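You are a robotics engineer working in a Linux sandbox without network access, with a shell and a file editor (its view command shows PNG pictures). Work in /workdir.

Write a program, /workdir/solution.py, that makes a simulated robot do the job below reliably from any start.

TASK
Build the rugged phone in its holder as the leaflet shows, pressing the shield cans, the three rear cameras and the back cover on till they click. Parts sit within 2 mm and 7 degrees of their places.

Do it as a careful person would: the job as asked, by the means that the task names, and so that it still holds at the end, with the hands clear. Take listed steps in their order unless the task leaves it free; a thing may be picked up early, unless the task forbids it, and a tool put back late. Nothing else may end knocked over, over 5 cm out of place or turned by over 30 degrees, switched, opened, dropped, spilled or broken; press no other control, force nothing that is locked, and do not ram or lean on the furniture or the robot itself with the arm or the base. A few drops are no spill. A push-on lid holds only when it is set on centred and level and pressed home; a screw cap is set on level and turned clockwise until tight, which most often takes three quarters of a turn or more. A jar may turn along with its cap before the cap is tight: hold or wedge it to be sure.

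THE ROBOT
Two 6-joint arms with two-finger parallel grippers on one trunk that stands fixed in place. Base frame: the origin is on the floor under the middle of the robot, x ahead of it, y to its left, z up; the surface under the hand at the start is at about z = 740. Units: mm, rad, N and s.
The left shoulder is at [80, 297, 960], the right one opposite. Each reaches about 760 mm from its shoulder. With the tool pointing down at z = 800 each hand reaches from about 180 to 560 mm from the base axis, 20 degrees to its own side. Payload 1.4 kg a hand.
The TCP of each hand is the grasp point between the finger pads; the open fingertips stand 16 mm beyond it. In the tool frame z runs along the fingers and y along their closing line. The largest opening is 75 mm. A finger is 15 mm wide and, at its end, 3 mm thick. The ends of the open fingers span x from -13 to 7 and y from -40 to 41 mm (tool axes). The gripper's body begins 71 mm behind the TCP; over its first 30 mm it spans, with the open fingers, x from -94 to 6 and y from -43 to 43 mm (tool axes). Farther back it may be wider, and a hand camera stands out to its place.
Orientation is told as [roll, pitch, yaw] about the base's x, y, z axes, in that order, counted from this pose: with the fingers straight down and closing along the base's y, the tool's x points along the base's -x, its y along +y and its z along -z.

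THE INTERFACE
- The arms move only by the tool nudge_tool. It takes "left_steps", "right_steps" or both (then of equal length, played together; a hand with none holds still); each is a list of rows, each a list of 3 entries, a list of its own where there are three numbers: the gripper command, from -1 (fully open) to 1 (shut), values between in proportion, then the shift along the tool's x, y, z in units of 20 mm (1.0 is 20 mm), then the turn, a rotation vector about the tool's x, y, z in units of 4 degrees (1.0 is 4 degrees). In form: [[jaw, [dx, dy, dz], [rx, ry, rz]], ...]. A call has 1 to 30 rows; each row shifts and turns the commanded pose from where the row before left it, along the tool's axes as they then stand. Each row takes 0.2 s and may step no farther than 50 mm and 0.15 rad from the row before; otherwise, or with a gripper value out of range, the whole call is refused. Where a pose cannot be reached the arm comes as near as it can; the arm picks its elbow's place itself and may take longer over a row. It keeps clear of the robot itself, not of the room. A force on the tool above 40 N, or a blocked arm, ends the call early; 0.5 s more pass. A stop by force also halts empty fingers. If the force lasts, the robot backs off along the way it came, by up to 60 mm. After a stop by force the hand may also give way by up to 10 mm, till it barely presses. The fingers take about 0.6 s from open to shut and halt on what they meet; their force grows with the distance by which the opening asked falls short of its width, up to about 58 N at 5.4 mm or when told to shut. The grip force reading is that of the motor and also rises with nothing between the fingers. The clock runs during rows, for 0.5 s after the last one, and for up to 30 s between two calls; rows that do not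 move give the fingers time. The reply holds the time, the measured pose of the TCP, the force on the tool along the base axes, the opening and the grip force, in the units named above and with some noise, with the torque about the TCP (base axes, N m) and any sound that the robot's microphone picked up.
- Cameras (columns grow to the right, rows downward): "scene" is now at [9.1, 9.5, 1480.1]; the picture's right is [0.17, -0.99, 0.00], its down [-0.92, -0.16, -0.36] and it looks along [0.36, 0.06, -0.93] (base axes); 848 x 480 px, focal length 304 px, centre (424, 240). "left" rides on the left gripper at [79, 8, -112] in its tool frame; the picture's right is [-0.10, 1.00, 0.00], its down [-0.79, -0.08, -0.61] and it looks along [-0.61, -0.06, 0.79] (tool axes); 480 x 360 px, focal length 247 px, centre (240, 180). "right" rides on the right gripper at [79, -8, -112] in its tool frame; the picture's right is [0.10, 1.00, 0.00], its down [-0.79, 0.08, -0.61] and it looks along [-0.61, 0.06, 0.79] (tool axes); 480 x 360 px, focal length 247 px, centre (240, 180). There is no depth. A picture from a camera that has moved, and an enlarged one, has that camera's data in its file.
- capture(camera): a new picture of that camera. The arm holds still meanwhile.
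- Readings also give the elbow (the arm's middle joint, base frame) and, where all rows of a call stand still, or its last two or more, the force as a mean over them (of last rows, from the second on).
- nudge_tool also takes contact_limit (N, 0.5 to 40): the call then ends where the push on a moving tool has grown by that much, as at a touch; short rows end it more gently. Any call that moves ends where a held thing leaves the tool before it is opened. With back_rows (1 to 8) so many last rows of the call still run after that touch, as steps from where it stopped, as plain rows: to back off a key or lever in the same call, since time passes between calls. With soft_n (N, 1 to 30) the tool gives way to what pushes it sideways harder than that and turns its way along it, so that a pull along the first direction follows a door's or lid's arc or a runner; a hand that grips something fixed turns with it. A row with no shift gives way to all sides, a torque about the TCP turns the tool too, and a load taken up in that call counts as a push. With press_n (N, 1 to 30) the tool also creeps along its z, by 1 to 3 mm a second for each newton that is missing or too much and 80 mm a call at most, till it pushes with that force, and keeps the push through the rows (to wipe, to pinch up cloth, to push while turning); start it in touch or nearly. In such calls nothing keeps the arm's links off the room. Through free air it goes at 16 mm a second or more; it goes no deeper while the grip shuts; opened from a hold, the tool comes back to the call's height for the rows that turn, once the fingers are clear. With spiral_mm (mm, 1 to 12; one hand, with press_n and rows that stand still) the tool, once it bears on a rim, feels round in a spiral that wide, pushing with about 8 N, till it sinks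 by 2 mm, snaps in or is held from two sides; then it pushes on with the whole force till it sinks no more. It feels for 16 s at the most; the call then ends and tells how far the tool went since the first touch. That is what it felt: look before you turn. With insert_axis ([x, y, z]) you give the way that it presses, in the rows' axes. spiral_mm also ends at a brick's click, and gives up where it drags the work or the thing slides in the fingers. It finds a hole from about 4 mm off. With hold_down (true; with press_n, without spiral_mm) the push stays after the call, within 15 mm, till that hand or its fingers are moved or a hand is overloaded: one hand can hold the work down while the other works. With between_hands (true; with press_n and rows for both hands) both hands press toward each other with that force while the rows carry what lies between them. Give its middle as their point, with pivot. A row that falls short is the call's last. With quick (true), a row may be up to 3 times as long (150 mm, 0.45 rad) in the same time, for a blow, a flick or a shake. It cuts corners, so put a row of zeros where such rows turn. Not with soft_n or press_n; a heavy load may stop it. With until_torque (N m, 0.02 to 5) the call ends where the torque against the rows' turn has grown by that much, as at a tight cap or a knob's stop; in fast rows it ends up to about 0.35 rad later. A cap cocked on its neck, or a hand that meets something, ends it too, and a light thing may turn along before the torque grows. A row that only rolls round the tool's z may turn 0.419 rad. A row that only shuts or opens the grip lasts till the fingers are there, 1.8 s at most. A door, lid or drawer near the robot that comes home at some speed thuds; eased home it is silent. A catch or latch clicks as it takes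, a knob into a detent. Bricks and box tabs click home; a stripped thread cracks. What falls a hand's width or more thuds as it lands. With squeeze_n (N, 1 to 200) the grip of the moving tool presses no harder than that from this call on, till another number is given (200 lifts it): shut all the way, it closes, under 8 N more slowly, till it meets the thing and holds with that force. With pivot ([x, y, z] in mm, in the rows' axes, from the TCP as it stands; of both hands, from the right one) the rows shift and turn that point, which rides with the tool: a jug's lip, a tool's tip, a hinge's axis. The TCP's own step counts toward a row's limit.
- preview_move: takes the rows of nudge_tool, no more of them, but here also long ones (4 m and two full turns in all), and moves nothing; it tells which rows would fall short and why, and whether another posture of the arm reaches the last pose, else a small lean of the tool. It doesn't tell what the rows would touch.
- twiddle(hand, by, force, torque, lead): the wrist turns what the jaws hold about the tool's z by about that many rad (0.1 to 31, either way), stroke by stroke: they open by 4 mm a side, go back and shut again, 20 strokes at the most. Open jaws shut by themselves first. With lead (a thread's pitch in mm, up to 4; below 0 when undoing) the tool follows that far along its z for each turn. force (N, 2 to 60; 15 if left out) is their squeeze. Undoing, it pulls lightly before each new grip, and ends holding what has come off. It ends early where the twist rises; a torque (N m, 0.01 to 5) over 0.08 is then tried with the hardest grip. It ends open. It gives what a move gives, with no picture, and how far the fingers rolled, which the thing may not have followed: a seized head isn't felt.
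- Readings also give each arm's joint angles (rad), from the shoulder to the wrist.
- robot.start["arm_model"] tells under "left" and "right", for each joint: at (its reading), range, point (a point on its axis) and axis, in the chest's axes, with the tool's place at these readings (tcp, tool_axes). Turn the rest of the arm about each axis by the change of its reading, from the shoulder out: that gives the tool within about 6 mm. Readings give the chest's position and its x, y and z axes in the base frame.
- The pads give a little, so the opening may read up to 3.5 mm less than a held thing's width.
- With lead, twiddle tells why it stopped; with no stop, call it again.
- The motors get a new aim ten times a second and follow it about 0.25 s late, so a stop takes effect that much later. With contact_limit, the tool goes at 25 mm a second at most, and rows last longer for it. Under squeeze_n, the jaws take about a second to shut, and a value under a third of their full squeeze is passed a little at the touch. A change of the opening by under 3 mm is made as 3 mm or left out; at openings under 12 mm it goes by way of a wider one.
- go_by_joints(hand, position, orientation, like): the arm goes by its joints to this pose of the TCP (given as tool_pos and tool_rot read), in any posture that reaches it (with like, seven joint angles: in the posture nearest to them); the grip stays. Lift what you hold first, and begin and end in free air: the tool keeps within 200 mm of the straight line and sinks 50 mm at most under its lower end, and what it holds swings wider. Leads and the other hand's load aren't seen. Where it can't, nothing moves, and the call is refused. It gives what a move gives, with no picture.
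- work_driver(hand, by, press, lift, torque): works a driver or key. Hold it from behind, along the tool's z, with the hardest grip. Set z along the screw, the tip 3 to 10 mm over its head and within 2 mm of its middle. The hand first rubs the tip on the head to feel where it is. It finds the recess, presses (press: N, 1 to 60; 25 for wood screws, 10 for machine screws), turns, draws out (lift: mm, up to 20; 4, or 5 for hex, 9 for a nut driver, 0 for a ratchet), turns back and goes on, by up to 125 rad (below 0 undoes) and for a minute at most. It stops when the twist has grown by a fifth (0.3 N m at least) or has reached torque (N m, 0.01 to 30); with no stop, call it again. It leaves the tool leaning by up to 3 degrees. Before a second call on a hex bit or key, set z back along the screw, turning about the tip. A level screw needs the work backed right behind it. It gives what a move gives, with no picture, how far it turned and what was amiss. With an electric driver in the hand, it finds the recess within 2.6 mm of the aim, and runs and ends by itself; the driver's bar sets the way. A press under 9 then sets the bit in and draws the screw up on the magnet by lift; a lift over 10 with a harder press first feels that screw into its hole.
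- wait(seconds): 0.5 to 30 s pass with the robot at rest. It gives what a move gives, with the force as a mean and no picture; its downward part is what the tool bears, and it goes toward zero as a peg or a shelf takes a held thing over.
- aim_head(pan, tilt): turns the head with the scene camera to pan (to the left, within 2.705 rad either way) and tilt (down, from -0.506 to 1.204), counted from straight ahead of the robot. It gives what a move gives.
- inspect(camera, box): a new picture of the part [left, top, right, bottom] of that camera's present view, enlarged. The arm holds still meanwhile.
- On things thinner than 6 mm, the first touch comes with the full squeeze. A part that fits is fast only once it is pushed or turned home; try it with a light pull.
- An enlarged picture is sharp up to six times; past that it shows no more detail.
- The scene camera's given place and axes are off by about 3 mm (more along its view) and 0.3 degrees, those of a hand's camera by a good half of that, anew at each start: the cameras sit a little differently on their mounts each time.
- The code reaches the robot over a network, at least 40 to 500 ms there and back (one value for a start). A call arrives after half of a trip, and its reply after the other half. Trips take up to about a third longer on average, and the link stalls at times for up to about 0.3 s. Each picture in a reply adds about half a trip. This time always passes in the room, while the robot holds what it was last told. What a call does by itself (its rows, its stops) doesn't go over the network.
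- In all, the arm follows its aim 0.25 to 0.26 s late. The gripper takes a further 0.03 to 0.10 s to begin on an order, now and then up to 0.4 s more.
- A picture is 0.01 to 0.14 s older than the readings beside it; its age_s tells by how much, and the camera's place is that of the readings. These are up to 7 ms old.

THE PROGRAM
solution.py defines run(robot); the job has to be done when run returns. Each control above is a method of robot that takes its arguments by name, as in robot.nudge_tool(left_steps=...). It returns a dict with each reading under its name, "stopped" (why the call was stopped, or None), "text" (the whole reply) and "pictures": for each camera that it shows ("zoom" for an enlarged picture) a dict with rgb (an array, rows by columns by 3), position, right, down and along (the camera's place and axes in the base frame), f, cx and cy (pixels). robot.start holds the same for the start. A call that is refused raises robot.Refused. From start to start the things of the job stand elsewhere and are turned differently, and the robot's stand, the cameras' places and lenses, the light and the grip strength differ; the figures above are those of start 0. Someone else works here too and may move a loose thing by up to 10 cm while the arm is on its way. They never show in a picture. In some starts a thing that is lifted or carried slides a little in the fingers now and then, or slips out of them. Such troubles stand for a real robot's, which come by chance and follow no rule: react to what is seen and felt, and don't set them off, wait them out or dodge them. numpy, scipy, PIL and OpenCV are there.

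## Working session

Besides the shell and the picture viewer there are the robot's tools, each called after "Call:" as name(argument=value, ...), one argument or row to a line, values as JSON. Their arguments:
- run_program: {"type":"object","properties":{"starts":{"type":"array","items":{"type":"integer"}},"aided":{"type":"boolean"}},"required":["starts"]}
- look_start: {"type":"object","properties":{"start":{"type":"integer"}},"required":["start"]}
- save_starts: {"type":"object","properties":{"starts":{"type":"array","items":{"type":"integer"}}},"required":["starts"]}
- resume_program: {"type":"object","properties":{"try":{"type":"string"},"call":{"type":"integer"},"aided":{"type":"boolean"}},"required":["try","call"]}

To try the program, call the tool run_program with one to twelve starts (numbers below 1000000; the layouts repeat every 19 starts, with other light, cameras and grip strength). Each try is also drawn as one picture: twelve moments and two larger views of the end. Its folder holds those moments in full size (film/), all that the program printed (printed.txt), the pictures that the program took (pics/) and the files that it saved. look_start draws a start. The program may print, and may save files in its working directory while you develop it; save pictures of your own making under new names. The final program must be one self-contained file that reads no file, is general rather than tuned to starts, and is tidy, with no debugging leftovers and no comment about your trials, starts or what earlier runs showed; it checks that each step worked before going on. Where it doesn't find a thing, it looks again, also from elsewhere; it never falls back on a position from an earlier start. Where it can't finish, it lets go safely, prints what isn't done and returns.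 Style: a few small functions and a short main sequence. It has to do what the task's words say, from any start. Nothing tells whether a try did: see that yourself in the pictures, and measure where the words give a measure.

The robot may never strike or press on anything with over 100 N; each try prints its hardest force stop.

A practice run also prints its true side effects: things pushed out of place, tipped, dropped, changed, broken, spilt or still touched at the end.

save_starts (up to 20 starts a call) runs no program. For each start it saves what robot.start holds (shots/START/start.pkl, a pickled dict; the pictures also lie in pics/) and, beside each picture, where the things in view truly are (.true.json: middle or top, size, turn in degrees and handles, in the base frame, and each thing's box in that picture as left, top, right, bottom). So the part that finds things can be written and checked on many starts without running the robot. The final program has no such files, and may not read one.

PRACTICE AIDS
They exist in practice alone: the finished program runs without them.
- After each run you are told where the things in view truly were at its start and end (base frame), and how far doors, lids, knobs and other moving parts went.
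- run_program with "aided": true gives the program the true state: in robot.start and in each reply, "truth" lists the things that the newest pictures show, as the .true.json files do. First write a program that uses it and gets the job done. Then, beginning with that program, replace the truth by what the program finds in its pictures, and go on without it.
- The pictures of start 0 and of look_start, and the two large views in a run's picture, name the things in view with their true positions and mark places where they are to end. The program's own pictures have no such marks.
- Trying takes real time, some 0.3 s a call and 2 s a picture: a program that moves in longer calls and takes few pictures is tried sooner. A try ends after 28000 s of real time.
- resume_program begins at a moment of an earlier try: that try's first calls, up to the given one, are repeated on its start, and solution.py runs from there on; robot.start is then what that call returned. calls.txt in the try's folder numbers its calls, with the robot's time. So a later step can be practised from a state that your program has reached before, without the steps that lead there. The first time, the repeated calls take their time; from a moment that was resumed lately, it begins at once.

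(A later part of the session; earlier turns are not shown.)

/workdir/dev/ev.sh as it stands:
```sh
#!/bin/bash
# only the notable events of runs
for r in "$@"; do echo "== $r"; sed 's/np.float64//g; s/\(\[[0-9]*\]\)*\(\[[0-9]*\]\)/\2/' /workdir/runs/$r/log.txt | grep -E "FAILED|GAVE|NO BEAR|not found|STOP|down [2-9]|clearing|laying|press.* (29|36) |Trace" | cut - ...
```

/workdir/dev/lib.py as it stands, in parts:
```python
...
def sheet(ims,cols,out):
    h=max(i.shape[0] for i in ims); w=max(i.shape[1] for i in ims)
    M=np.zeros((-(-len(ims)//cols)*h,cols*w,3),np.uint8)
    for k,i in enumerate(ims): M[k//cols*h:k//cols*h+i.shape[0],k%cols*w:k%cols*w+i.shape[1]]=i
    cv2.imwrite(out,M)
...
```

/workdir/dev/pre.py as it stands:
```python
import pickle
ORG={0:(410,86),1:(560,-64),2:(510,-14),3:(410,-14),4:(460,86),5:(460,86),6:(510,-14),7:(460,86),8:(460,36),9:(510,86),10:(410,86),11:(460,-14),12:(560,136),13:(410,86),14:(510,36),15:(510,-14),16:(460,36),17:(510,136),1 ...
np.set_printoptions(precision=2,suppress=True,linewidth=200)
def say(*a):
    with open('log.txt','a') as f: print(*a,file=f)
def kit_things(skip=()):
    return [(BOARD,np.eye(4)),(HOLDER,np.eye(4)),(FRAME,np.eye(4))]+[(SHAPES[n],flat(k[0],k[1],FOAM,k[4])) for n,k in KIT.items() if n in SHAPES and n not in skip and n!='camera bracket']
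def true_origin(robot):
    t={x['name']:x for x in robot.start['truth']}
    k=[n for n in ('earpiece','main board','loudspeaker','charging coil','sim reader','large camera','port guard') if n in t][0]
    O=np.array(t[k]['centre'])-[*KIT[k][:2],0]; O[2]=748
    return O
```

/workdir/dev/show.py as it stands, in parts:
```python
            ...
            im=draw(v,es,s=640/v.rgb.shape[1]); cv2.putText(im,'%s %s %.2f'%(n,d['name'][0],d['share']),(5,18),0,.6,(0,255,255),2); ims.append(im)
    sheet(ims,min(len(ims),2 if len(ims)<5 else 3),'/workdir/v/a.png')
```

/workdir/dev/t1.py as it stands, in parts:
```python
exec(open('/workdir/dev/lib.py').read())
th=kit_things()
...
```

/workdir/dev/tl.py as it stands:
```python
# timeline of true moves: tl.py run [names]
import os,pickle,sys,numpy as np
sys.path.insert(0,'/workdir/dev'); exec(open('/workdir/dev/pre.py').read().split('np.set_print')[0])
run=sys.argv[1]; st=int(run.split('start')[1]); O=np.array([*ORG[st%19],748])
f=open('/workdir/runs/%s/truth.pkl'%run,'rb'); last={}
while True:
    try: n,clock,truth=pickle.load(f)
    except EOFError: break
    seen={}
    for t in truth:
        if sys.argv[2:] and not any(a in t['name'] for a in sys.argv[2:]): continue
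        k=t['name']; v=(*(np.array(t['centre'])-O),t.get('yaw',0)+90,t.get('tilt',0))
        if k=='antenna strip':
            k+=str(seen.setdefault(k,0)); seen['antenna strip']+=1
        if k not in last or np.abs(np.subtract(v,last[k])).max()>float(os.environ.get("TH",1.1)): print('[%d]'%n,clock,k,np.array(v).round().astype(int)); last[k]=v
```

```bash
cd /workdir && N=45 dev/ev.sh 043_start23 043_start28
```

```text
== 043_start23
  not found: the fingertips are not clear in the pictures
  not found: this is not the back cover
  down 2 rim 7.9 1.8 [0.85 0.79] [-0.43  0.84  2.08] [0.  0.2 0.2] F [ 3.2 -1.3  6.8]  width 34.0
FAILED main board the main board does not seat [('left', 34.0), ('right', 75.0)] True
  laying aside main board 0 [  3.   160.     7.85]
  down 2 rim 7.9 1.9 [0.84 0.77] [ 1.29 -0.26  8.93] [-0.2 -0.3  0. ] F [-1.6  0.2  8.7]  width 34.2
  down 3 rim 7.9 1.9 [0.86 0.8 ] [-0.55  0.2   2.35] [-0.  -0.   0.2] F [ 0.3 -1.2  6.3]  width 34.0
  down 4 rim 7.9 1.9 [0.84 0.77] [1.16 1.25 8.9 ] [-0.1 -0.3  0.2] F [-3.1  2.1  7.9]  width 34.2
  down 5 rim 7.9 1.9 [0.86 0.81] [0.17 0.15 2.27] [ 0.   0.  -0.2] F [ 1.6 -1.1  8.3]  width 34.0
FAILED main board the main board does not seat [('left', 34.0), ('right', 75.0)] True
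  laying aside main board 0 [  3.   160.     7.85]
  down 2 rim 7.9 1.7 [0.85 0.76] [ 1.56 -0.26  8.74] [-0.5 -0.1 -0. ] F [ 0.1 -0.2  9.7]  width 34.0
  down 3 rim 7.9 1.7 [0.87 0.8 ] [-0.57  0.54  2.09] [-0.2  0.4  0. ] F [ 0.5 -0.9  8.2]  width 34.0
  down 4 rim 7.9 1.7 [0.86 0.79] [-0.07  0.15  2.07] [-0.2 -0.   0.1] F [-3.4  1.1  7.1]  width 34.0
FAILED main board the main board does not seat [('left', 34.0), ('right', 75.0)] True
  laying aside main board 0 [  3.   160.     7.85]
  down 2 rim 7.9 1.9 [0.86 0.8 ] [0.51 0.33 2.43] [-0.3 -0.  -0.1] F [-3.3 -0.2  6.7]  width 34.0
  down 3 rim 7.9 1.9 [0.85 0.79] [-0.1   0.63  2.36] [-0.2  0.2 -0.1] F [-0.2 -0.8  6.4]  width 34.0
FAILED main board the main board does not seat [('left', 34.0), ('right', 75.0)] True
  laying aside main board 0 [  3.   160.     7.85]
  down 2 rim 7.9 1.8 [0.86 0.8 ] [0.71 0.73 2.15] [-0. -0.  0.] F [ 2.6 -1.3  8.5]  width 34.0
  down 3 rim 7.9 1.8 [0.85 0.79] [-0.09  0.51  2.15] [-0.1  0.1  0.2] F [ 2.3 -3.   7.8]  width 34.0
FAILED main board the main board does not seat [('left', 34.0), ('right', 75.0)] True
  laying aside main board 0 [  3.   160.     7.85]
  down 2 rim 2.5 2.3 [0.77 0.74] [0.18 0.21 2.68] [-0.3  0.1  0.1] F [-3.5  1.2  6.9]  width 9.0
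FAILED long shield can the long shield can does not seat [('left', 9.0), ('right', 75.0)] True
  laying aside long shield can 0.22263450834879406 [-80.  40.   0.]
FAILED far antenna strip the far antenna strip is not where it was [('left', 28.6), ('right', 32.1)] False
  not found: this is not the far antenna strip
FAILED battery the battery lies amiss [('left', 65.9), ('right', 23.0)] False
FAILED battery the fingers do not get round the battery [('left', 75.0), ('right', 23.0)] False
      2 FAILED battery the fingers do not get round the battery [('left', 74.9), ('right', 23.0)] False
FAILED battery the battery is not where it was [('left', 75.0), ('right', 23.0)] False
      2 FAILED battery the fingers missed the battery [('left', 71.5), ('right', 23.0)] True
  down 2 rim 9.0 1.8 [0.6  0.58] [0.59 0.45 2.57] [-0.1 -0.   0.1] F [-0.1 -0.6  6.8]  width 53.3
  down 3 rim 9.0 1.8 [0.58 0.55] [ 0.77 -0.09  2.59] [-0.1 -0.1  0.1] F [ 1.2 -1.5  6.6]  width 53.3
FAILED battery the battery does not seat [('left', 53.3), ('right', 23.0)] True
  laying aside battery 0.2551020408163266 [-160.  240.    0.]
FAILED charging coil the fingers missed the charging coil [('left', 55.0), ('right', 23.0)] True
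FAILED charging coil the fingers missed the charging coil [('left', 55.2), ('right', 74.8)] True
FAILED charging coil the fingers missed the charging coil [('left', 55.0), ('right', 74.8)] True
  down 2 rim 3.0 1.7 [0.67 0.63] [ 0.03 -0.49  6.12] [-0.5 -0.   0.1] F [ 0.1 -0.5  7.8]  width 41.0
FAILED charging coil the charging coil does not seat [('left', 41.0), ('right', 74.8)] True
  laying aside charging coil 0.22263450834879406 [-180.  220.    0.]
      6 FAILED charging coil the fingers missed the charging coil [('left', 55.0), ('right', 74.8)] True
== 043_start28
FAILED charging coil the fingers missed the charging coil [('left', 0.0), ('right', 65.9)] True
  down 2 rim 12.4 2.3 [0.74 0.69] [0.82 3.8  0.22] [0.2 0.  0.2] F [ 0.7 -0.8  5.9]  width 25.2
  down 3 rim 12.4 2.3 [0.76 0.71] [-2.28  2.83  2.55] [0.4 0.5 0.1] F [-2.   0.9  6.3]  width 25.2
  down 4 rim 12.4 2.3 [0.76 0.69] [0.8  1.29 2.17] [ 0.2 -0.3  0.1] F [ 0.3 -0.9  6.5]  width 25.2
  press left 29 False [-1.1 -0.5  5.3]
STOP stopped in row 10 (left hand): the arm was blocked (hand on something outside); the commanded pose is now the measured one [-
  press left 36 False [ 4.2 -1.4  0.6]
  down 2 rim 12.4 2.3 [0.79 0.73] [0.54 3.88 1.09] [ 0.5  0.1 -0. ] F [ 3.4 -2.2  6.5]  width 25.2
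  down 3 rim 12.4 2.3 [0.78 0.74] [-2.04  2.93  5.66] [ 0.1  0.4 -0. ] F [ 1.2 -0.7  8. ]  width 24.8
  down 4 rim 12.4 2.3 [0.78 0.73] [0.98 2.9  4.41] [ 0.2 -0.1 -0. ] F [-0.9  0.4  6.6]  width 24.8
  down 5 rim 12.4 2.3 [0.77 0.72] [1.08 1.15 4.48] [-0.  -0.2  0.1] F [ 3.1 -2.5  8. ]  width 24.8
  down 6 rim 12.4 2.3 [0.76 0.68] [3.02 1.04 5.56] [-0.7 -0.3  0.1] F [ 1.3 -1.4  7.5]  width 24.8
  down 7 rim 12.4 2.3 [0.77 0.72] [1.24 0.72 4.52] [-0.1 -0.2 -0.2] F [-2.9  0.7  6.3]  width 24.8
  down 8 rim 12.4 2.3 [0.74 0.7 ] [1.15 1.12 4.37] [ 0.  -0.2  0. ] F [ 2.  -1.1  6.5]  width 24.8
  down 9 rim 12.4 2.3 [0.77 0.72] [1.17 1.17 4.47] [-0.2 -0.2 -0.1] F [-5.   1.2  5.3]  width 24.8
FAILED back cover the back cover does not seat [('left', 24.8), ('right', 74.9)] True
  not found: this is not the back cover
NO BEARINGS 0.36373873873873874
  not found: the hand camera finds no bearings
  down 2 rim 12.4 2.3 [0.77 0.71] [0.43 3.91 0.85] [0.4 0.2 0. ] F [-4.2  0.5  4.8]  width 25.2
  down 3 rim 12.4 2.3 [0.75 0.69] [ 0.7   2.28 -0.4 ] [-0.   0.3  0.2] F [ 0.1 -1.   5.4]  width 25.2
  down 4 rim 12.4 2.3 [0.78 0.74] [ 0.79  2.35 -0.31] [-0.   0.1  0. ] F [ 0.4 -0.2  5.7]  width 25.2
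  down 5 rim 12.4 2.3 [0.76 0.72] [ 0.36  1.29 -0.32] [-0.   0.2 -0. ] F [-2.9  1.5  4.4]  width 25.2
  press left 29 False [-4.2  1.7  6.9]
STOP stopped in row 10 (left hand): the arm was blocked (hand on something outside); the commanded pose is now the measured one [-
  press left 36 False [-6.3  2.7  0.3]
  down 2 rim 12.4 2.3 [0.79 0.74] [0.32 1.91 1.55] [-0.  -0.   0.2] F [ 1.2 -1.2  5.4]  width 25.2
  down 3 rim 12.4 2.3 [0.82 0.74] [0.84 0.71 1.2 ] [-0.2 -0.4  0.1] F [-1.5  1.1  5.3]  width 25.2
  press left 29 False [ 2.9 -0.5  8.8]
STOP stopped in row 10 (left hand): the arm was blocked (hand on something outside); the commanded pose is now the measured one [-
  press left 36 False [ 0.4 -0.1  0.4]
  down 2 rim 12.4 2.3 [0.78 0.72] [ 1.03  1.78 -0.05] [ 0.2 -0.   0.1] F [-0.3 -1.2  5.5]  width 25.2
  down 3 rim 12.4 2.3 [0.77 0.73] [0.65 2.45 0.18] [ 0.1 -0.   0.2] F [-0.6 -1.   5.3]  width 25.2
  down 4 rim 12.4 2.3 [0.77 0.71] [0.61 1.59 0.2 ] [ 0.  -0.1  0. ] F [-3.6  0.1  5.3]  width 25.2
  down 5 rim 12.4 2.3 [0.77 0.7 ] [0.74 0.54 0.26] [-0.   0.1 -0.1] F [ 1.2 -0.2  5.7]  width 25.2
  press left 29 False [-5.7  1.9  5.7]
STOP stopped in row 10 (left hand): the arm was blocked (hand on something outside); the commanded pose is now the measured one [-
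  press left 36 False [ 3.1 -1.1  2. ]
  press left 29 False [ 1.7 -1.1  6.6]
STOP stopped in row 10 (left hand): the arm was blocked (hand on something outside); the commanded pose is now the measured one [-
  press left 36 False [-3.1  0.8  0. ]
  down 2 rim 12.4 2.3 [0.78 0.71] [1.15 1.35 0.54] [ 0.  -0.2 -0. ] F [ 3.9 -2.4  7. ]  width 24.8
FAILED back cover the back cover lies amiss [('left', 37.1), ('right', 74.9)] False
  not found: this is not the back cover
NO BEARINGS 0.3900669642857143
```

```bash
cd /workdir && cat > dev/sec.sh <<'EOF'
#!/bin/bash
# sec.sh RUN 'from regex' 'to regex' [exclude] [width]: a section of a log
sed 's/np.float64//g; s/\(\[[0-9]*\]\)*\(\[[0-9]*\]\)/\2/' /workdir/runs/$1/log.txt | awk "/$2/{p=1} p{print} p&&/$3/{exit}" | grep -v -E "${4:-^$}" | cut -c1-${5:-150}
EOF
chmod +x dev/sec.sh; dev/sec.sh 043_start20 'DONE battery' 'DONE charging' 'settle|search|level' | head -50; echo; dev/sec.sh 043_start22 'DONE battery' 'DONE charging' 'settle'; dev/sec.sh 043_start28 'DONE battery' 'DONE charging' 'settle|search|level'
```

```text
DONE battery 1536
charging coil right 0 20 cost 1.04 [(22.0), (12.0)]  clock 1451.6
[121]    see [0.79 0.79] 0.86 [ 0.08  0.09 -0.03] [-0.1 -0.1 -0.1]
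[122]    see [0.82 0.82] 0.85 [ 0.22  0.06 -0.02] [-0.  0.  0.]
  gripped 54.7 of 41.6 in hand [0.16 0.99 0.62] [-0.05 -0.28  0.11]
FAILED charging coil the fingers missed the charging coil [('left', 46.9), ('right', 54.7)] True
[127]   examined charging coil [0.83 0.29 0.83 0.3 ] [-121.81 -170.39    7.86] 0.2 lean 0.1 evidence 0.54 ground [0.   7.85]
AGAIN charging coil [-121.81 -160.39  -14.55] [-0.  -0.1  0.2]
charging coil right 0 20 cost 1.04 [(22.0), (12.0)]  clock 1485.7
[129]    see [0.81 0.8 ] 0.84 [ 0.13  0.05 -0.02] [-0.1 -0.  -0. ]
[130]    see [0.81 0.82] 0.86 [ 0.06  0.   -0.03] [-0. -0. -0.]
[131]    see [0.81 0.81] 0.87 [-0.03  0.09 -0.  ] [-0.  -0.1  0. ]
STOP stopped in row 1 (right hand): the held thing left the tool; the commanded pose is now the measured one [-1.1 -0.4  0.4] 47.9 stopped in row 1 (r
FAILED charging coil stopped in row 1 (right hand): the held thing left the tool; the commanded pose is now the measured one [('left', 46.9), ('right'
[136]   examined charging coil [0.83 0.3  0.83 0.29] [-121.59 -173.68    7.92] -0.8 lean 0.0 evidence 0.55 ground [0.   7.85]
AGAIN charging coil [-121.56 -163.68  -14.53] [-0.  -0.  -0.8]
charging coil right 0 20 cost 1.04 [(22.0), (12.0)]  clock 1528.9
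[138]    see [0.79 0.78] 0.86 [ 0.09  0.1  -0.02] [-0.1 -0.  -0.1]
[139]    see [0.81 0.81] 0.87 [ 0.13 -0.07 -0.03] [-0. -0.  0.]
STOP stopped in row 2 (right hand): the held thing left the tool; the commanded pose is now the measured one [0.1 0.  0.2] 47.9 stopped in row 2 (righ
FAILED charging coil stopped in row 2 (right hand): the held thing left the tool; the commanded pose is now the measured one [('left', 46.9), ('right'
[144]   examined charging coil [0.85 0.27 0.84 0.27] [-121.88 -177.13    7.99] 0.9 lean 0.1 evidence 0.57 ground [0.   7.85]
AGAIN charging coil [-121.82 -167.13  -14.5 ] [-0.   0.   0.9]
charging coil right 0 20 cost 1.04 [(22.0), (12.0)]  clock 1559.3
[146]    see [0.8 0.8] 0.85 [ 0.06  0.04 -0.02] [-0. -0. -0.]
[147]    see [0.82 0.82] 0.86 [ 0.11 -0.   -0.01] [-0.  -0.1  0. ]
  gripped 47.8 of 41.6 in hand [-0.47  0.42 -0.1 ] [-0.06 -0.16 -0.1 ]
FAILED charging coil the fingers missed the charging coil [('left', 46.9), ('right', 47.8)] True
[152]   examined charging coil [0.86 0.28 0.85 0.28] [-121.79 -181.05    8.03] 2.4 lean 0.1 evidence 0.58 ground [0.   7.85]
AGAIN charging coil [-121.72 -171.05  -14.48] [-0.1  0.   2.4]
charging coil right 0 20 cost 1.04 [(22.0), (12.0)]  clock 1589.3
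[154]    see [0.81 0.82] 0.85 [ 0.04  0.05 -0.04] [-0.  -0.1 -0.1]
[155]    see [0.83 0.84] 0.86 [ 0.13 -0.05 -0.02] [ 0. -0. -0.]
  gripped 54.7 of 41.6 in hand [0.44 0.62 0.73] [ 0.22 -0.23  0.17]
FAILED charging coil the fingers missed the charging coil [('left', 46.9), ('right', 54.7)] True
[160]   examined charging coil [0.85 0.29 0.85 0.29] [-121.85 -181.62    8.01] 2.0 lean 0.0 evidence 0.58 ground [0.   7.85]
AGAIN charging coil [-121.79 -171.62  -14.49] [-0. -0.  2.]
charging coil right 0 20 cost 1.04 [(22.0), (12.0)]  clock 1619.3
[162]    see [0.83 0.84] 0.85 [ 0.1   0.09 -0.03] [-0.1 -0.  -0. ]
[163]    see [0.84 0.85] 0.86 [ 0.06 -0.07 -0.01] [ 0.1 -0.   0. ]
  gripped 40.6 of 41.6 in hand [-0.45 -1.97 -0.45] [ 0.17  0.08 -0.36]
  down 0 rim 3.0 1.7 [0.78 0.67] [-0.13 -0.22  0.23] [0.  0.3 0.3] F [-2.5 -0.3  4.4]  width 40.6
[164]    see [0.8  0.69] 0.8 [0.47 0.6  0.25] [-0.  -0.  -0.5]
  left [0.34 0.39 0.25] [-0.  -0.  -0.1]
DONE charging coil 1791

DONE battery 1431
charging coil right 60 5 cost 0.2 [(22.0), (12.0)]  clock 1345.7
[114]    see [0.87 0.85] 0.83 [-0.16 -0.03 -0.01] [-0.  -0.1  0.1]
[115]    see [0.91 0.89] 0.81 [ 0.03  0.12 -0.  ] [ 0.1 -0.  -0.1]
  gripped 40.5 of 41.6 in hand [-0.75  0.5  -0.05] [-0.2  -0.03  0.01]
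  down 0 rim 3.0 1.7 [0.75 0.64] [ 0.15 -0.37  0.15] [0.2 0.  0.2] F [-0.5  0.   5.8]  width 40.5
[116]    see [0.74 0.64] 0.64 [ 0.78 -0.06  0.01] [ 0.3 -0.3 -0.1]
  left [ 0.92 -0.43  0.01] [ 0.3 -0.3  0.1]
DONE charging coil 1489
DONE battery 1532
charging coil left 0 5 cost 0.2 [(22.0), (12.0)]  clock 1348.2
[86]    see [0.82 0.82] 0.81 [-0.23  0.11 -0.01] [-0.  -0.1  0.1]
[87]    see [0.8  0.78] 0.83 [ 0.09 -0.03 -0.01] [-0.  -0.  -0.1]
[88]    see [0.8  0.78] 0.81 [ 0.07 -0.03 -0.01] [ 0.  -0.1 -0. ]
[89]    see [0.82 0.81] 0.82 [-0.26  0.11 -0.02] [-0.   0.1 -0. ]
[90]    see [0.8  0.79] 0.83 [ 0.15  0.01 -0.02] [ 0.  0. -0.]
  gripped 0.0 of 41.6 in hand [-2.8   1.73 -3.71] [ 0.59  0.24 -0.08]
FAILED charging coil the fingers missed the charging coil [('left', 0.0), ('right', 65.9)] True
[95]   examined charging coil [0.84 0.29 0.83 0.29] [-122.1  -164.75    7.72] -0.3 lean 0.2 evidence 0.5 ground [0.   7.85]
AGAIN charging coil [-122.15 -154.76  -14.59] [ 0.1 -0.1 -0.3]
charging coil left 0 5 cost 0.2 [(22.0), (12.0)]  clock 1557.6
[97]    see [0.78 0.76] 0.83 [-0.03 -0.08 -0.01] [-0.1  0.1  0.1]
[98]    see [0.8 0.8] 0.82 [ 0.07 -0.19 -0.01] [-0.  -0.  -0.1]
[99]    see [0.8  0.79] 0.8 [-0.11  0.22 -0.01] [ 0.  -0.   0.1]
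  gripped 40.7 of 41.6 in hand [-0.53  0.57 -0.8 ] [0.24 0.21 0.08]
  down 0 rim 3.0 1.7 [0.72 0.52] [-0.57  0.46 -0.27] [-0.  -0.   0.1] F [-2.3  0.5  4.9]  width 40.7
[100]    see [0.72 0.56] 0.75 [0.54 0.35 0.13] [ 0.2 -0.1  0.1]
  left [-0.03  0.82  0.13] [ 0.2 -0.1  0.2]
DONE charging coil 1697
```

```bash
cd /workdir && for r in runs/039_* runs/043_*; do echo "== $r"; grep -E "^tips|^mount" $r/log.txt | cut -c1-90; dev/sec.sh $(basename $r) '^main board' 'DONE main' 'see|settle|AGAIN|exam|level|left|FAIL|laying|DONE' 110| grep -E "gripped|down" | head -3; done
```

```text
== runs/039_start20
tips right 0.087 [-0.07  0.8  -1.19]
mount right [ -80. -180.   36.] [ 0.8  -0.72  0.95] [0.87]
tips left 0.084 [-2.18 -1.64  2.  ]
mount left [-100.  180.   36.] [-1.84 -0.37 -2.81] [0.67]
  gripped 34.0 of 35 in hand [-0.6   0.19 -0.53] [ 0.18  0.13 -0.13]
  down 0 rim 7.9 [0.74 0.7 ] [ 0.88 -0.42  7.78] [-0.2 -0.4 -0. ] F [-3.7  1.8  8.9]  width 34.0
  down 1 rim 7.9 [0.75 0.7 ] [ 0.17 -0.1   0.7 ] [-0.  -0.2 -0.4] F [-3.5  2.4  7.5]  width 34.0
== runs/039_start22
tips right 0.063 [-2.4   0.74  0.01]
mount right [ -80. -180.   36.] [ 0.97 -1.83 -1.43] [0.83]
tips left 0.04 [ 2.37  0.2  -4.47]
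mount left [-80. 200.  36.] [ 0.43 -0.88  4.96] [0.63]
  gripped 34.0 of 35 in hand [ 0.21 -0.03 -0.37] [-0.07 -0.21  0.13]
  down 0 rim 7.9 [0.82 0.74] [-0.01  0.37  0.35] [-0.1  0.3 -0. ] F [ 0.5 -1.5  6.9]  width 34.0
== runs/039_start31
tips left 0.05 [-0.87  0.64 -1.03]
mount left [-100.  120.   36.] [ 0.56 -1.37  0.25] [0.62]
tips right 0.03 [ 0.39  1.19 -2.13]
mount right [-100. -180.   36.] [ 1.15 -0.91  1.99] [0.81]
  gripped 34.0 of 35 in hand [0.63 0.53 0.94] [-0.05 -0.2   0.05]
  down 0 rim 7.9 [0.79 0.74] [1.17 1.74 9.43] [-0.5 -0.3  0.1] F [-2.1  0.9  7.9]  width 34.0
  down 1 rim 7.9 [0.79 0.73] [0.58 0.27 2.14] [-0.2 -0.2 -0.1] F [-6.7  0.8  6.7]  width 34.0
== runs/039_start38
tips left 0.076 [-1.37  1.5  -0.62]
mount left [-80. 200.  36.] [ 1.35 -1.57 -0.43] [0.7]
tips right 0.002 [-0.44  0.49 -0.11]
mount right [ -80. -180.   36.] [ 0.53 -0.38 -0.15] [0.83]
  gripped 34.0 of 35 in hand [-0.23  0.45 -0.07] [-0.05  0.31  0.01]
  down 0 rim 7.9 [0.83 0.76] [1.58 0.63 8.85] [-0.3 -0.2  0. ] F [-0.7  1.4  9.7]  width 34.0
  down 1 rim 7.9 [0.85 0.77] [-0.57  0.01  0.72] [-0.1  0.1  0.2] F [ 0.6 -0.7  7.2]  width 34.0
== runs/043_start20
tips right 0.09 [-0.06  0.8  -1.2 ]
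mount right [ -80. -180.   36.] [ 0.8  -0.72  0.96] [0.85]
tips left 0.085 [-2.19 -1.64  2.01]
mount left [-100.  180.   36.] [-1.84 -0.37 -2.83] [0.67]
  gripped 34.0 of 35 in hand [ 0.13 -0.16 -0.08] [-0.03 -0.18 -0.  ]
  down 0 rim 7.9 2.0 [0.76 0.73] [ 3.83 -2.26  9.04] [-0.9 -0.9 -0.1] F [-2.5  1.1  7. ]  width 34.0
  down 1 rim 7.9 2.0 [0.76 0.7 ] [ 0.54 -0.21  1.06] [-0.  -0.1 -0.4] F [ 0.  -1.   7.1]  width 34.0
== runs/043_start22
tips right 0.066 [-2.41  0.73  0.02]
mount right [ -80. -180.   36.] [ 0.96 -1.82 -1.44] [0.81]
tips left 0.041 [ 2.36  0.2  -4.46]
mount left [-80. 200.  36.] [ 0.43 -0.88  4.95] [0.63]
  gripped 34.0 of 35 in hand [ 0.41 -0.31 -0.13] [-0.05 -0.19 -0.16]
  down 0 rim 7.9 1.7 [0.8  0.73] [-0.52  0.39  0.6 ] [0.1 0.3 0.1] F [-0.8 -0.2  5.1]  width 34.0
== runs/043_start23
tips left 5.054 [-4.76  4.99 17.31]
tips left 5.071 [-4.79  4.97 17.33]
tips left 3.829 [ 15.03  -0.75 -19.28]
tips left 4.01 [ 12.57   1.31 -14.75]
tips left 0.175 [ 0.35 -2.49 -3.2 ]
mount left [-100.  120.   36.] [-2.45 -1.49  2.89] [0.66]
tips right 0.03 [-1.99 -0.61 -1.63]
mount right [ -80. -180.   36.] [-0.41 -2.61  0.04] [0.82]
  gripped 34.2 of 35 in hand [-0.4   0.46 -0.12] [-0.13  0.22  0.1 ]
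  down 0 rim 7.9 1.8 [0.84 0.79] [0.03 0.52 1.89] [0.1 0.1 0.2] F [ 2.4 -1.4  7.6]  width 34.0
  down 1 rim 7.9 1.8 [0.87 0.8 ] [0.35 0.09 2.12] [-0.1  0.1  0.1] F [ 2.  -1.5  6.4]  width 34.0
== runs/043_start28
tips left 0.144 [-1.17  0.83 -1.09]
mount left [-80. 200.  36.] [ 0.71 -1.64  0.1 ] [0.69]
tips right 0.007 [-0.03  0.42 -0.17]
mount right [ -80. -180.   36.] [ 0.42 -0.1   0.14] [0.87]
  gripped 33.8 of 35 in hand [ 0.29 -0.24 -0.26] [ 0.12  0.   -0.27]
  down 0 rim 7.9 1.7 [0.86 0.76] [0.5  0.36 0.75] [-0.  -0.1  0.1] F [-2.7 -0.9  5.7]  width 33.8
== runs/043_start31
tips left 0.051 [-0.87  0.64 -1.04]
mount left [-100.  120.   36.] [ 0.56 -1.37  0.25] [0.62]
tips right 0.026 [ 0.38  1.19 -2.11]
mount right [-100. -180.   36.] [ 1.16 -0.9   1.97] [0.81]
  gripped 34.0 of 35 in hand [-0.63  0.6  -1.68] [0.01 0.16 0.03]
  down 0 rim 7.9 1.7 [0.79 0.73] [1.88 1.   7.77] [-0.5 -0.4  0. ] F [ 3.1 -0.9  8.3]  width 34.0
  down 1 rim 7.9 1.7 [0.81 0.72] [-0.2  -0.06 -0.4 ] [-0.2 -0.1  0.1] F [-5.2  0.9  4.2]  width 34.0
== runs/043_start38
tips left 0.073 [-1.36  1.5  -0.63]
mount left [-80. 200.  36.] [ 1.35 -1.58 -0.42] [0.69]
tips right 0.001 [-0.44  0.49 -0.12]
mount right [ -80. -180.   36.] [ 0.53 -0.38 -0.14] [0.84]
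  gripped 34.0 of 35 in hand [-0.34 -0.31  0.43] [-0.24  0.05  0.08]
  down 0 rim 7.9 2.4 [0.83 0.76] [ 1.04 -1.85  8.58] [-0.5 -0.1  0.1] F [ 0.6 -1.5  9.9]  width 34.0
  down 1 rim 7.9 2.4 [0.85 0.78] [ 0.14 -0.19  1.32] [-0.2 -0.1  0.1] F [-2.   1.2  6.6]  width 34.0
```

```bash
cd /workdir && ls runs/043_start23/pics | head -30 | tr '\n' ' '; head -22 runs/043_start23/log.txt | cut -c1-170; cat dev/lib.py | head -60
```

```text
000_left.json 000_left.png 000_right.json 000_right.png 000_scene.json 000_scene.png 003_scene.json 003_scene.png 017_left.json 017_left.png 020_left.json 020_left.png 021_zoom.json 021_zoom.png 023_zoom.json 023_zoom.png 028_left.json 028_left.png 029_zoom.json 029_zoom.png 030_zoom.json 030_zoom.png 036_left.json 036_left.png 037_zoom.json 037_zoom.png 038_zoom.json 038_zoom.png 044_left.json 044_left.png [1][2]mat scene [461.5   87.23 750.68] 0.18 0.78
first look left [0.7] [ -0.01  -0.01   0.    -0.02   0.02   0.05   0.    -0.     0.   465.95  91.71 751.96  -0.12]
tips left 5.054 [-4.76  4.99 17.31]
tips left 5.071 [-4.79  4.97 17.33]
tips left 3.829 [ 15.03  -0.75 -19.28]
tips left 4.01 [ 12.57   1.31 -14.75]
  not found: the fingertips are not clear in the pictures
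first look left [0.69] [  0.01  -0.02   0.02  -0.02   0.03   0.08  -0.    -0.     0.   462.45  87.09 752.04   0.32]
tips left 0.175 [ 0.35 -2.49 -3.2 ]
mount left [-100.  120.   36.] [-2.45 -1.49  2.89] [0.66]
[3]  search back cover [-150  -90    0] 0.307 [-143.85  -43.08    0.  ] -180
first look right [0.79] [  0.02  -0.    -0.    -0.01   0.04  -0.03   0.     0.     0.   462.04  87.7  751.24   0.1 ]
tips right 0.03 [-1.99 -0.61 -1.63]
mount right [ -80. -180.   36.] [-0.41 -2.61  0.04] [0.82]
[4][5][6][7][8]   examined back cover [0.42 0.09 0.3  0.13] [-140.75  -29.08   -2.92] -173.8 lean 24.2 evidence 0.46 ground [0. 0.]
  not found: this is not the back cover
[9]  search back cover [-150   90    0] 0.541 [-143.85    0.77    0.  ] 0
[10][11][12][13][14]   examined back cover [0.96 0.24 0.65 0.27] [-141.94   -0.05   -0.63] -0.0 lean 0.5 evidence 0.73 ground [0. 0.]
[15]   level 0.93 [-142.17   -0.1    -0.04] -0.1
[16]  search camera bracket [-132.  160.    0.] 0.271 [-82.   146.15   0.  ] -96
[17][18][19][20][21]   examined camera bracket [0.76 0.08 0.48 0.04] [-81.39 145.14   1.98] -94.6 lean 7.2 evidence 0.77 ground [0.   7.85]
main board left 0 5 cost 0.2 [np.float64(22.0), np.float64(12.0)]  clock 168.7
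import glob,json,pickle,os,sys,time
for f in sorted(glob.glob('/workdir/src/[a-x]_*.py')): exec(compile(open(f).read(),f,'exec'))
np.set_printoptions(precision=2,suppress=True,linewidth=160)
ORG={0:(410,86),1:(560,-64),2:(510,-14),3:(410,-14),4:(460,86),5:(460,86),6:(510,-14),7:(460,86),8:(460,36),9:(510,86),10:(410,86),11:(460,-14),12:(560,136),13:(410,86),14:(510,36),15:(510,-14),16:(460,36),17:(510,136),18:(510,86)}
def loadpic(f):
    f=f.replace('.png','').replace('.json','')
    c=json.load(open(f+'.json')); c['rgb']=cv2.imread(f+'.png')[...,::-1].copy(); return c
def loadview(f,start):
    c=loadpic(f); v=View(c,pose(-np.array([*ORG[start%19],748.]))@camera_pose(c)); v.name=f; return v
def kit_things(skip=()):
    return [(BOARD,np.eye(4)),(HOLDER,np.eye(4)),(FRAME,np.eye(4))]+[(SHAPES[n],flat(k[0],k[1],FOAM,k[4])) for n,k in KIT.items() if n in SHAPES and n not in skip and n!='camera bracket']
def draw(view,edges,s=2,reach=3):
    im=cv2.resize(view.rgb.astype(np.uint8)[...,::-1],None,fx=s,fy=s,interpolation=cv2.INTER_CUBIC)
    m=cv2.resize(view.free,im.shape[1::-1],interpolation=cv2.INTER_NEAREST)==0
    im[m]=im[m]//2+np.array([60,0,60],np.uint8)
    for e in edges:
        if not len(e.points): continue
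        f,st=peaks(e.responses(reach),np.zeros(len(e.points)),1.0)
        for p,ok in zip(view.pixels(e.points),(st>.35)&(abs(f)<1.2)):
            cv2.circle(im,tuple(np.rint(((p+.5)*s-.5)*16).astype(int)),16,(0,255,0) if ok else (0,0,255),-1,cv2.LINE_AA,4)
    return im
def sheet(ims,cols,out):
    h=max(i.shape[0] for i in ims); w=max(i.shape[1] for i in ims)
    M=np.zeros((-(-len(ims)//cols)*h,cols*w,3),np.uint8)
    for k,i in enumerate(ims): M[k//cols*h:k//cols*h+i.shape[0],k%cols*w:k%cols*w+i.shape[1]]=i
    cv2.imwrite(out,M)
def rectify(v,T,x0,x1,y0,y1,s=8,grid=5,gain=1.):
    # picture right = +x, up = +y in the frame T
    xs=np.arange(x0,x1,1/s)+.5/s; ys=np.arange(y1,y0,-1/s)-.5/s
    P=np.stack(np.broadcast_arrays(xs[None,:],ys[:,None],0.),-1)
    im=np.clip(v.sample(v.pixels(carry(T,P)))*gain,0,255).astype(np.uint8)[...,::-1].copy()
    for x in range(int(np.ceil(x0/grid))*grid,int(x1)+1,grid):
        for y in range(int(np.ceil(y0/grid))*grid,int(y1)+1,grid):
            cv2.circle(im,(int((x-x0)*s),int((y1-y)*s)),1,(0,255,0) if x%10 or y%10 else (0,0,255),-1)
        if x%10==0: cv2.putText(im,str(x),(int((x-x0)*s)-8,12),0,0.4,(0,255,255),1)
    for y in range(int(np.ceil(y0/10))*10,int(y1)+1,10): cv2.putText(im,str(y),(0,int((y1-y)*s)+4),0,0.4,(0,255,255),1)
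    return im
def say(*a):
    if VERBOSE: print(*a)
VERBOSE=True
def brief(T):
    s=step_of(T); return '%s %s'%(s[:3],np.degrees(s[3:]).round(1))
```

```bash
cd /workdir && mkdir -p v && ls runs/043_start23/pics | sed -n 29,50p | tr '\n' ' '; python3 - <<'EOF'
exec(open('/workdir/dev/lib.py').read())
fs=sorted(glob.glob('/workdir/runs/043_start23/pics/*zoom.png'))[:10]
ims=[]
for f in fs:
    im=cv2.imread(f); im=cv2.resize(im,(360,270)); cv2.putText(im,f[-12:],(5,18),0,.6,(0,255,255),2); ims.append(im)
sheet(ims,4,'/workdir/v/a.png')
EOF
```

```text
044_left.json 044_left.png 045_zoom.json 045_zoom.png 046_zoom.json 046_zoom.png 053_left.json 053_left.png 056_left.json 056_left.png 057_zoom.json 057_zoom.png 058_zoom.json 058_zoom.png 059_left.json 059_left.png 066_left.json 066_left.png 067_zoom.json 067_zoom.png 073_left.json 073_left.png 
```

View /workdir/v/a.png

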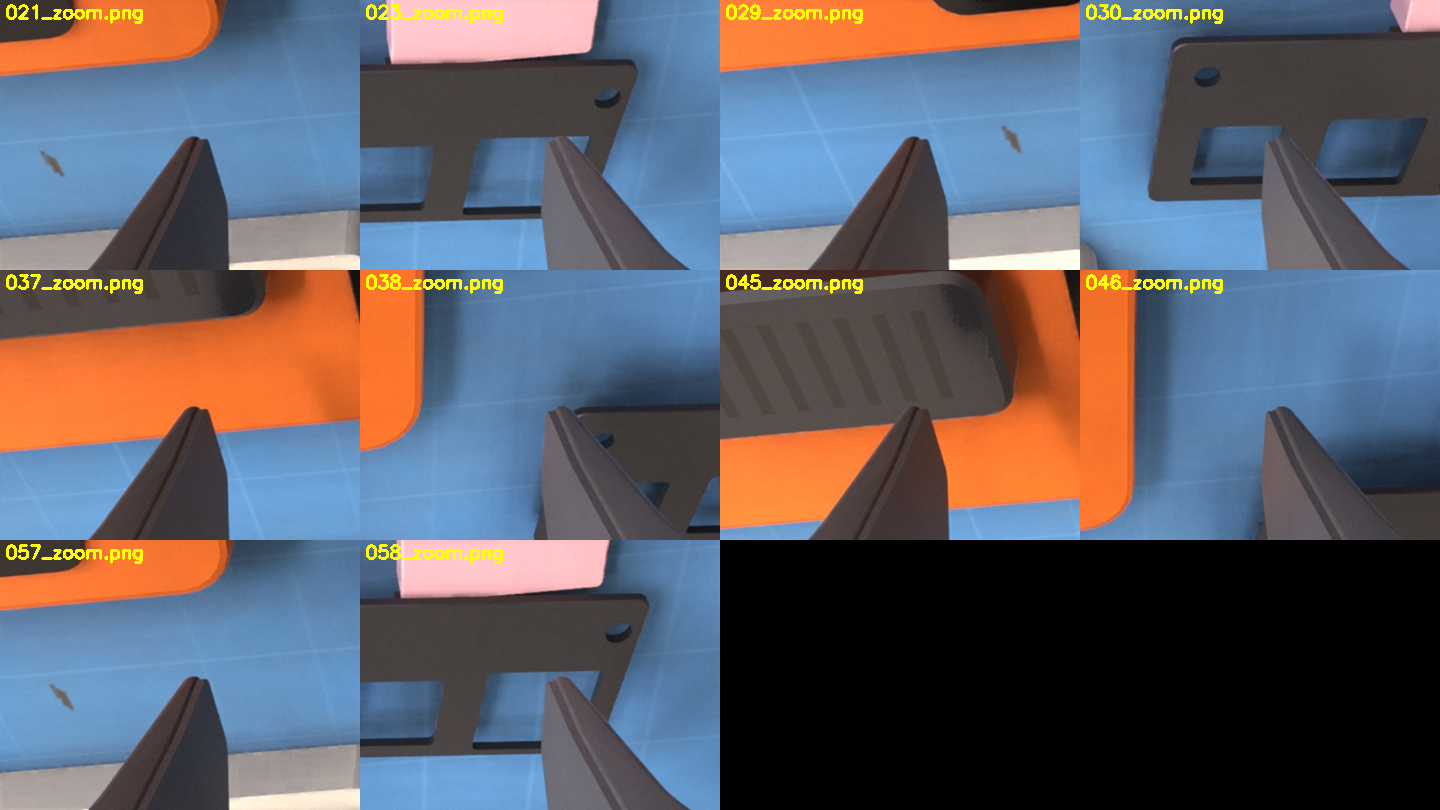

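```bash
cd /workdir && dev/sec.sh 043_start23 'DONE port guard' 'DONE battery' 'settle|search|level' 140 | head -64
```

```text
DONE port guard 1958
far antenna strip right 0 5 cost 0.2 [(22.0), 12] ('via', array([ -60., -140.,    0.]), (0.0)) clock 1515.7
[124]    see [0.9  0.86] 0.82 [-0.16 -0.03 -0.  ] [-0.  -0.1  0.1]
[125]    see [0.9  0.91] 0.82 [0.24 0.09 0.  ] [-0.  -0.1 -0.1]
  gripped 19.0 of 20 in hand [1.45 0.83 0.21] [ 0.11 -0.18  0.11]
  down 0 rim 0.0 1.7 [0.77 0.75] [-1.15 -0.25 -0.72] [0.1 0.4 0. ] F [-0.1 -0.4  7.2]  width 19.0
[126]    see [0.75 0.74] 0.96 [-0.35  0.23 -0.03] [-0.1 -2.1 -0.1]
  left [-1.5  -0.03 -0.03] [-0.1 -2.1 -0. ]
AGAIN far antenna strip [ -94.1  -154.03  -15.43] [-0.1 -2.1 -0. ]
far antenna strip left 270 5 cost 0.2 [(22.0), (12.0)]  clock 1484.9
[127]    see [0.73 0.71] 0.0 [-0.03 -0.15  0.  ] [ 0.  0. -0.] ev -0.94
FAILED far antenna strip the far antenna strip is not where it was [('left', 28.6), ('right', 32.1)] False
[132]   examined far antenna strip [0. 0. 0. 0.] [ -36.34 -143.79  -28.42] -0.0 lean 2.1 evidence 0.0 ground [0. 0.]
  not found: this is not the far antenna strip
[138]   examined far antenna strip [0.95 0.03 0.95 0.03] [ -64.14 -204.02    0.26] 4.3 lean 2.7 evidence 0.27 ground [0. 0.]
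AGAIN far antenna strip [ -96.77 -218.11  -15.39] [ 0.  -0.2  3.8]
far antenna strip left 270 20 cost 1.04 [(22.0), (12.0)]  clock 1579.6
[140]    see [0.78 0.78] 0.69 [ 0.04 -0.14 -0.  ] [0. 0. 1.]
[141]    see [0.7  0.72] 0.63 [-0.03  0.28 -0.  ] [0.  0.  0.1]
  gripped 4.1 of 5 in hand [ 0.11 -1.28 -0.59] [-0.09  0.07 -0.15]
  down 0 rim 1.5 1.7 [0.56 0.5 ] [0.2  0.59 0.2 ] [-0.4 -0.   0.1] F [-1.2 -0.1  5.2]  width 4.1
[142]    see [0.56 0.49] 0.62 [-0.55 -0.21  0.01] [0.4 0.5 0.8]
  left [-0.35  0.38  0.01] [0.4 0.5 0.9]
DONE far antenna strip 2096
near antenna strip right 0 10 cost 1.44 [(22.0), (3.5)]  clock 1618.3
[143]    see [0.89 0.87] 0.84 [0.05 0.01 0.  ] [-0.  -0.1  0.2]
[144]    see [0.88 0.83] 0.86 [0.08 0.05 0.  ] [ 0.  -0.1 -0.1]
  gripped 19.0 of 20 in hand [-0.68 -0.97 -0.1 ] [-0.36  0.08 -0.07]
  down 0 rim 1.5 1.7 [0.76 0.64] [ 0.4  -0.24 -0.37] [ 0.3  0.2 -0.1] F [0.  0.8 5.4]  width 19.0
[145]    see [0.76 0.68] 0.94 [-0.2   0.37 -0.01] [-0.1 -1.9 -0.6]
  left [ 0.2   0.14 -0.01] [-0.1 -1.9 -0.6]
DONE near antenna strip 2148
battery left 270 30 cost 2.91 [(21.0), (12.0)]  clock 1679.2
[146]    see [0.68 0.71] 0.76 [ 0.22 -0.66 -0.02] [-0.1  0.3 -0.2]
[147]    see [0.63 0.72] 0.65 [ 0.01 -0.18 -0.02] [-0.1  0.  -0. ]
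[148]    see [0.63 0.71] 0.68 [ 0.04 -0.11 -0.02] [-0.1  0.1 -0.1]
  gripped 53.1 of 54 in hand [-0.41 -0.28 -0.89] [-0.31 -0.17 -0.23]
  down 0 rim 9.0 1.7 [0.54 0.46] [ 0.61 -2.03  0.69] [-0.5  0.1 -0.2] F [ 0.5 -0.4  4.9]  width 53.1
  down 1 rim 9.0 1.7 [0.54 0.47] [ 0.31 -0.81 -0.17] [-0.3  0.   0. ] F [-0.9 -0.5  5.3]  width 53.1
[149]    see [0.6  0.55] 0.43 [-0.37 -0.49 -0.13] [ 1.   0.4 -0.3] ev -0.1
  left [ 0.31 -0.81  0.  ] [0. 0. 0.]
FAILED battery the battery lies amiss [('left', 65.9), ('right', 23.0)] False
[154]   examined battery [0.65 0.43 0.42 0.37] [ -0.19 -18.14  15.01] -179.9 lean 0.5 evidence 0.33 ground [15.45 22.34]
AGAIN battery [-0.19 -8.14 -0.39] [   0.8    0.2 -179.9]
battery left 90 25 cost 3.38 [(21.0), 12] ('via', array([-160.,  240.,    0.]), (0.0)) clock 1812.3
[155]    see [0.6  0.57] 0.57 [0.06 0.37 0.  ] [ 0.3 -0.2  0.7]
[156]    see [0.59 0.51] 0.55 [ 0.17  0.54 -0.01] [ 0.1 -0.3 -0.3]
[157]    see [0.58 0.5 ] 0.48 [ 0.02 -0.19 -0.01] [-0.  -0.1 -0.1]
[158]    see [0.6  0.51] 0.5 [-0.01  0.15 -0.01] [ 0. -0.  0.]
[159]    see [0.59 0.51] 0.51 [ 0.    0.12 -0.01] [-0.1  0.   0. ]
[160]    see [0.58 0.51] 0.51 [ 0.01  0.   -0.01] [ 0.1 -0.   0. ]
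[161]    see [0.58 0.51] 0.5 [-0.02  0.   -0.01] [ 0.  0. -0.]
[162]    see [0.58 0.51] 0.5 [ 0.04  0.12 -0.01] [ 0.  0. -0.]
FAILED battery the fingers do not get round the battery [('left', 75.0), ('right', 23.0)] False
[167]   examined battery [0.64 0.48 0.4  0.37] [ -0.17 -18.16  14.98] -179.9 lean 0.5 evidence 0.35 ground [15.45 22.34]
AGAIN battery [-0.17 -8.16 -0.42] [   0.8    0.2 -179.9]
battery left 90 25 cost 3.64 [(21.0), 12] ('via', array([-160.,  240.,    0.]), (0.0)) clock 1957.3
[168]    see [0.6  0.59] 0.48 [ 0.01  0.93 -0.01] [-0.5 -0.3  0.3]
[169]    see [0.58 0.51] 0.48 [ 0.32  0.54 -0.01] [-0.1 -0.   0.1]
[170]    see [0.58 0.52] 0.48 [-0.02 -0.11 -0.  ] [ 0.1 -0.1 -0. ]
[171]    see [0.59 0.52] 0.47 [ 0.06  0.24 -0.01] [-0.1 -0.  -0.1]
[172]    see [0.59 0.52] 0.48 [-0.02 -0.29 -0.01] [-0.   0.1  0.1]
[173]    see [0.57 0.51] 0.47 [-0.01  0.12 -0.  ] [0. 0. 0.]
[174]    see [0.59 0.53] 0.46 [-0.03  0.18 -0.01] [ 0.  -0.1  0. ]
```

```bash
cd /workdir && python3 dev/tl.py 043_start23 bracket battery antenna guard | awk '$2>900' | head -40
```

```text
[0] None antenna strip0 [ -12 -315   11    0    0]
[0] None antenna strip1 [ -57 -315   11    0    0]
[0] None camera bracket [-81 145   5 265   7]
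[0] None port guard [-127 -315   11    0    0]
[0] None flat battery [  13 -168   12    0    0]
[102] None camera bracket [ 0 49 38  0  3]
[102] None camera bracket [ 1 47 23  0  2]
[102] None camera bracket [ 1 47 23  0  0]
[122] None port guard [  2 -73  41   0   0]
[122] None port guard [ -1 -75  22   0   0]
[125] None antenna strip0 [ -60 -141   11    0    1]
[125] None antenna strip0 [ -62 -140    3    0    1]
[126] None antenna strip0 [ -64 -204    3    4    0]
[141] None antenna strip0 [32 13 30  0  1]
[141] None antenna strip0 [32 14 20  0  1]
[144] None antenna strip1 [-32 -34  29   0   1]
[144] None antenna strip1 [-33 -34  19   0   1]
[148] None flat battery [ 0 -7 36  0  0]
[148] None camera bracket [  1  18  32 180 141]
[148] None flat battery [  0 -10  20   0   1]
[148] None camera bracket [ -1  16  27 179 180]
[148] None flat battery [ 0 -8 20  0  1]
[194] None antenna strip1 [-31 -35  19  -1   0]
[197] None antenna strip1 [-30 -35  19   0  48]
[198] None antenna strip1 [-30 -35  19   0  45]
[200] None antenna strip0 [34 14 19  0  0]
[200] None antenna strip1 [-31 -34  19   0  61]
[200] None camera bracket [-165  216   14   -1  179]
[200] None port guard [  2 -75  22   0   0]
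[200] None flat battery [-163  225    7  179    1]
[200] None camera bracket [-162  219   11    0  180]
[200] None flat battery [-160  228    4  180    0]
[209] None camera bracket [-165  217   17   -3  165]
[210] None camera bracket [-161  216   11   -4  180]
[218] None camera bracket [-159  215   11   -6  180]
[225] None camera bracket [-147  214   16    2  158]
[226] None camera bracket [-144  215   15    6  160]
[227] None camera bracket [-143  216   16   12  160]
[228] None camera bracket [-141  217   15   18  161]
[229] None camera bracket [-13  -5  33 188 179]
```

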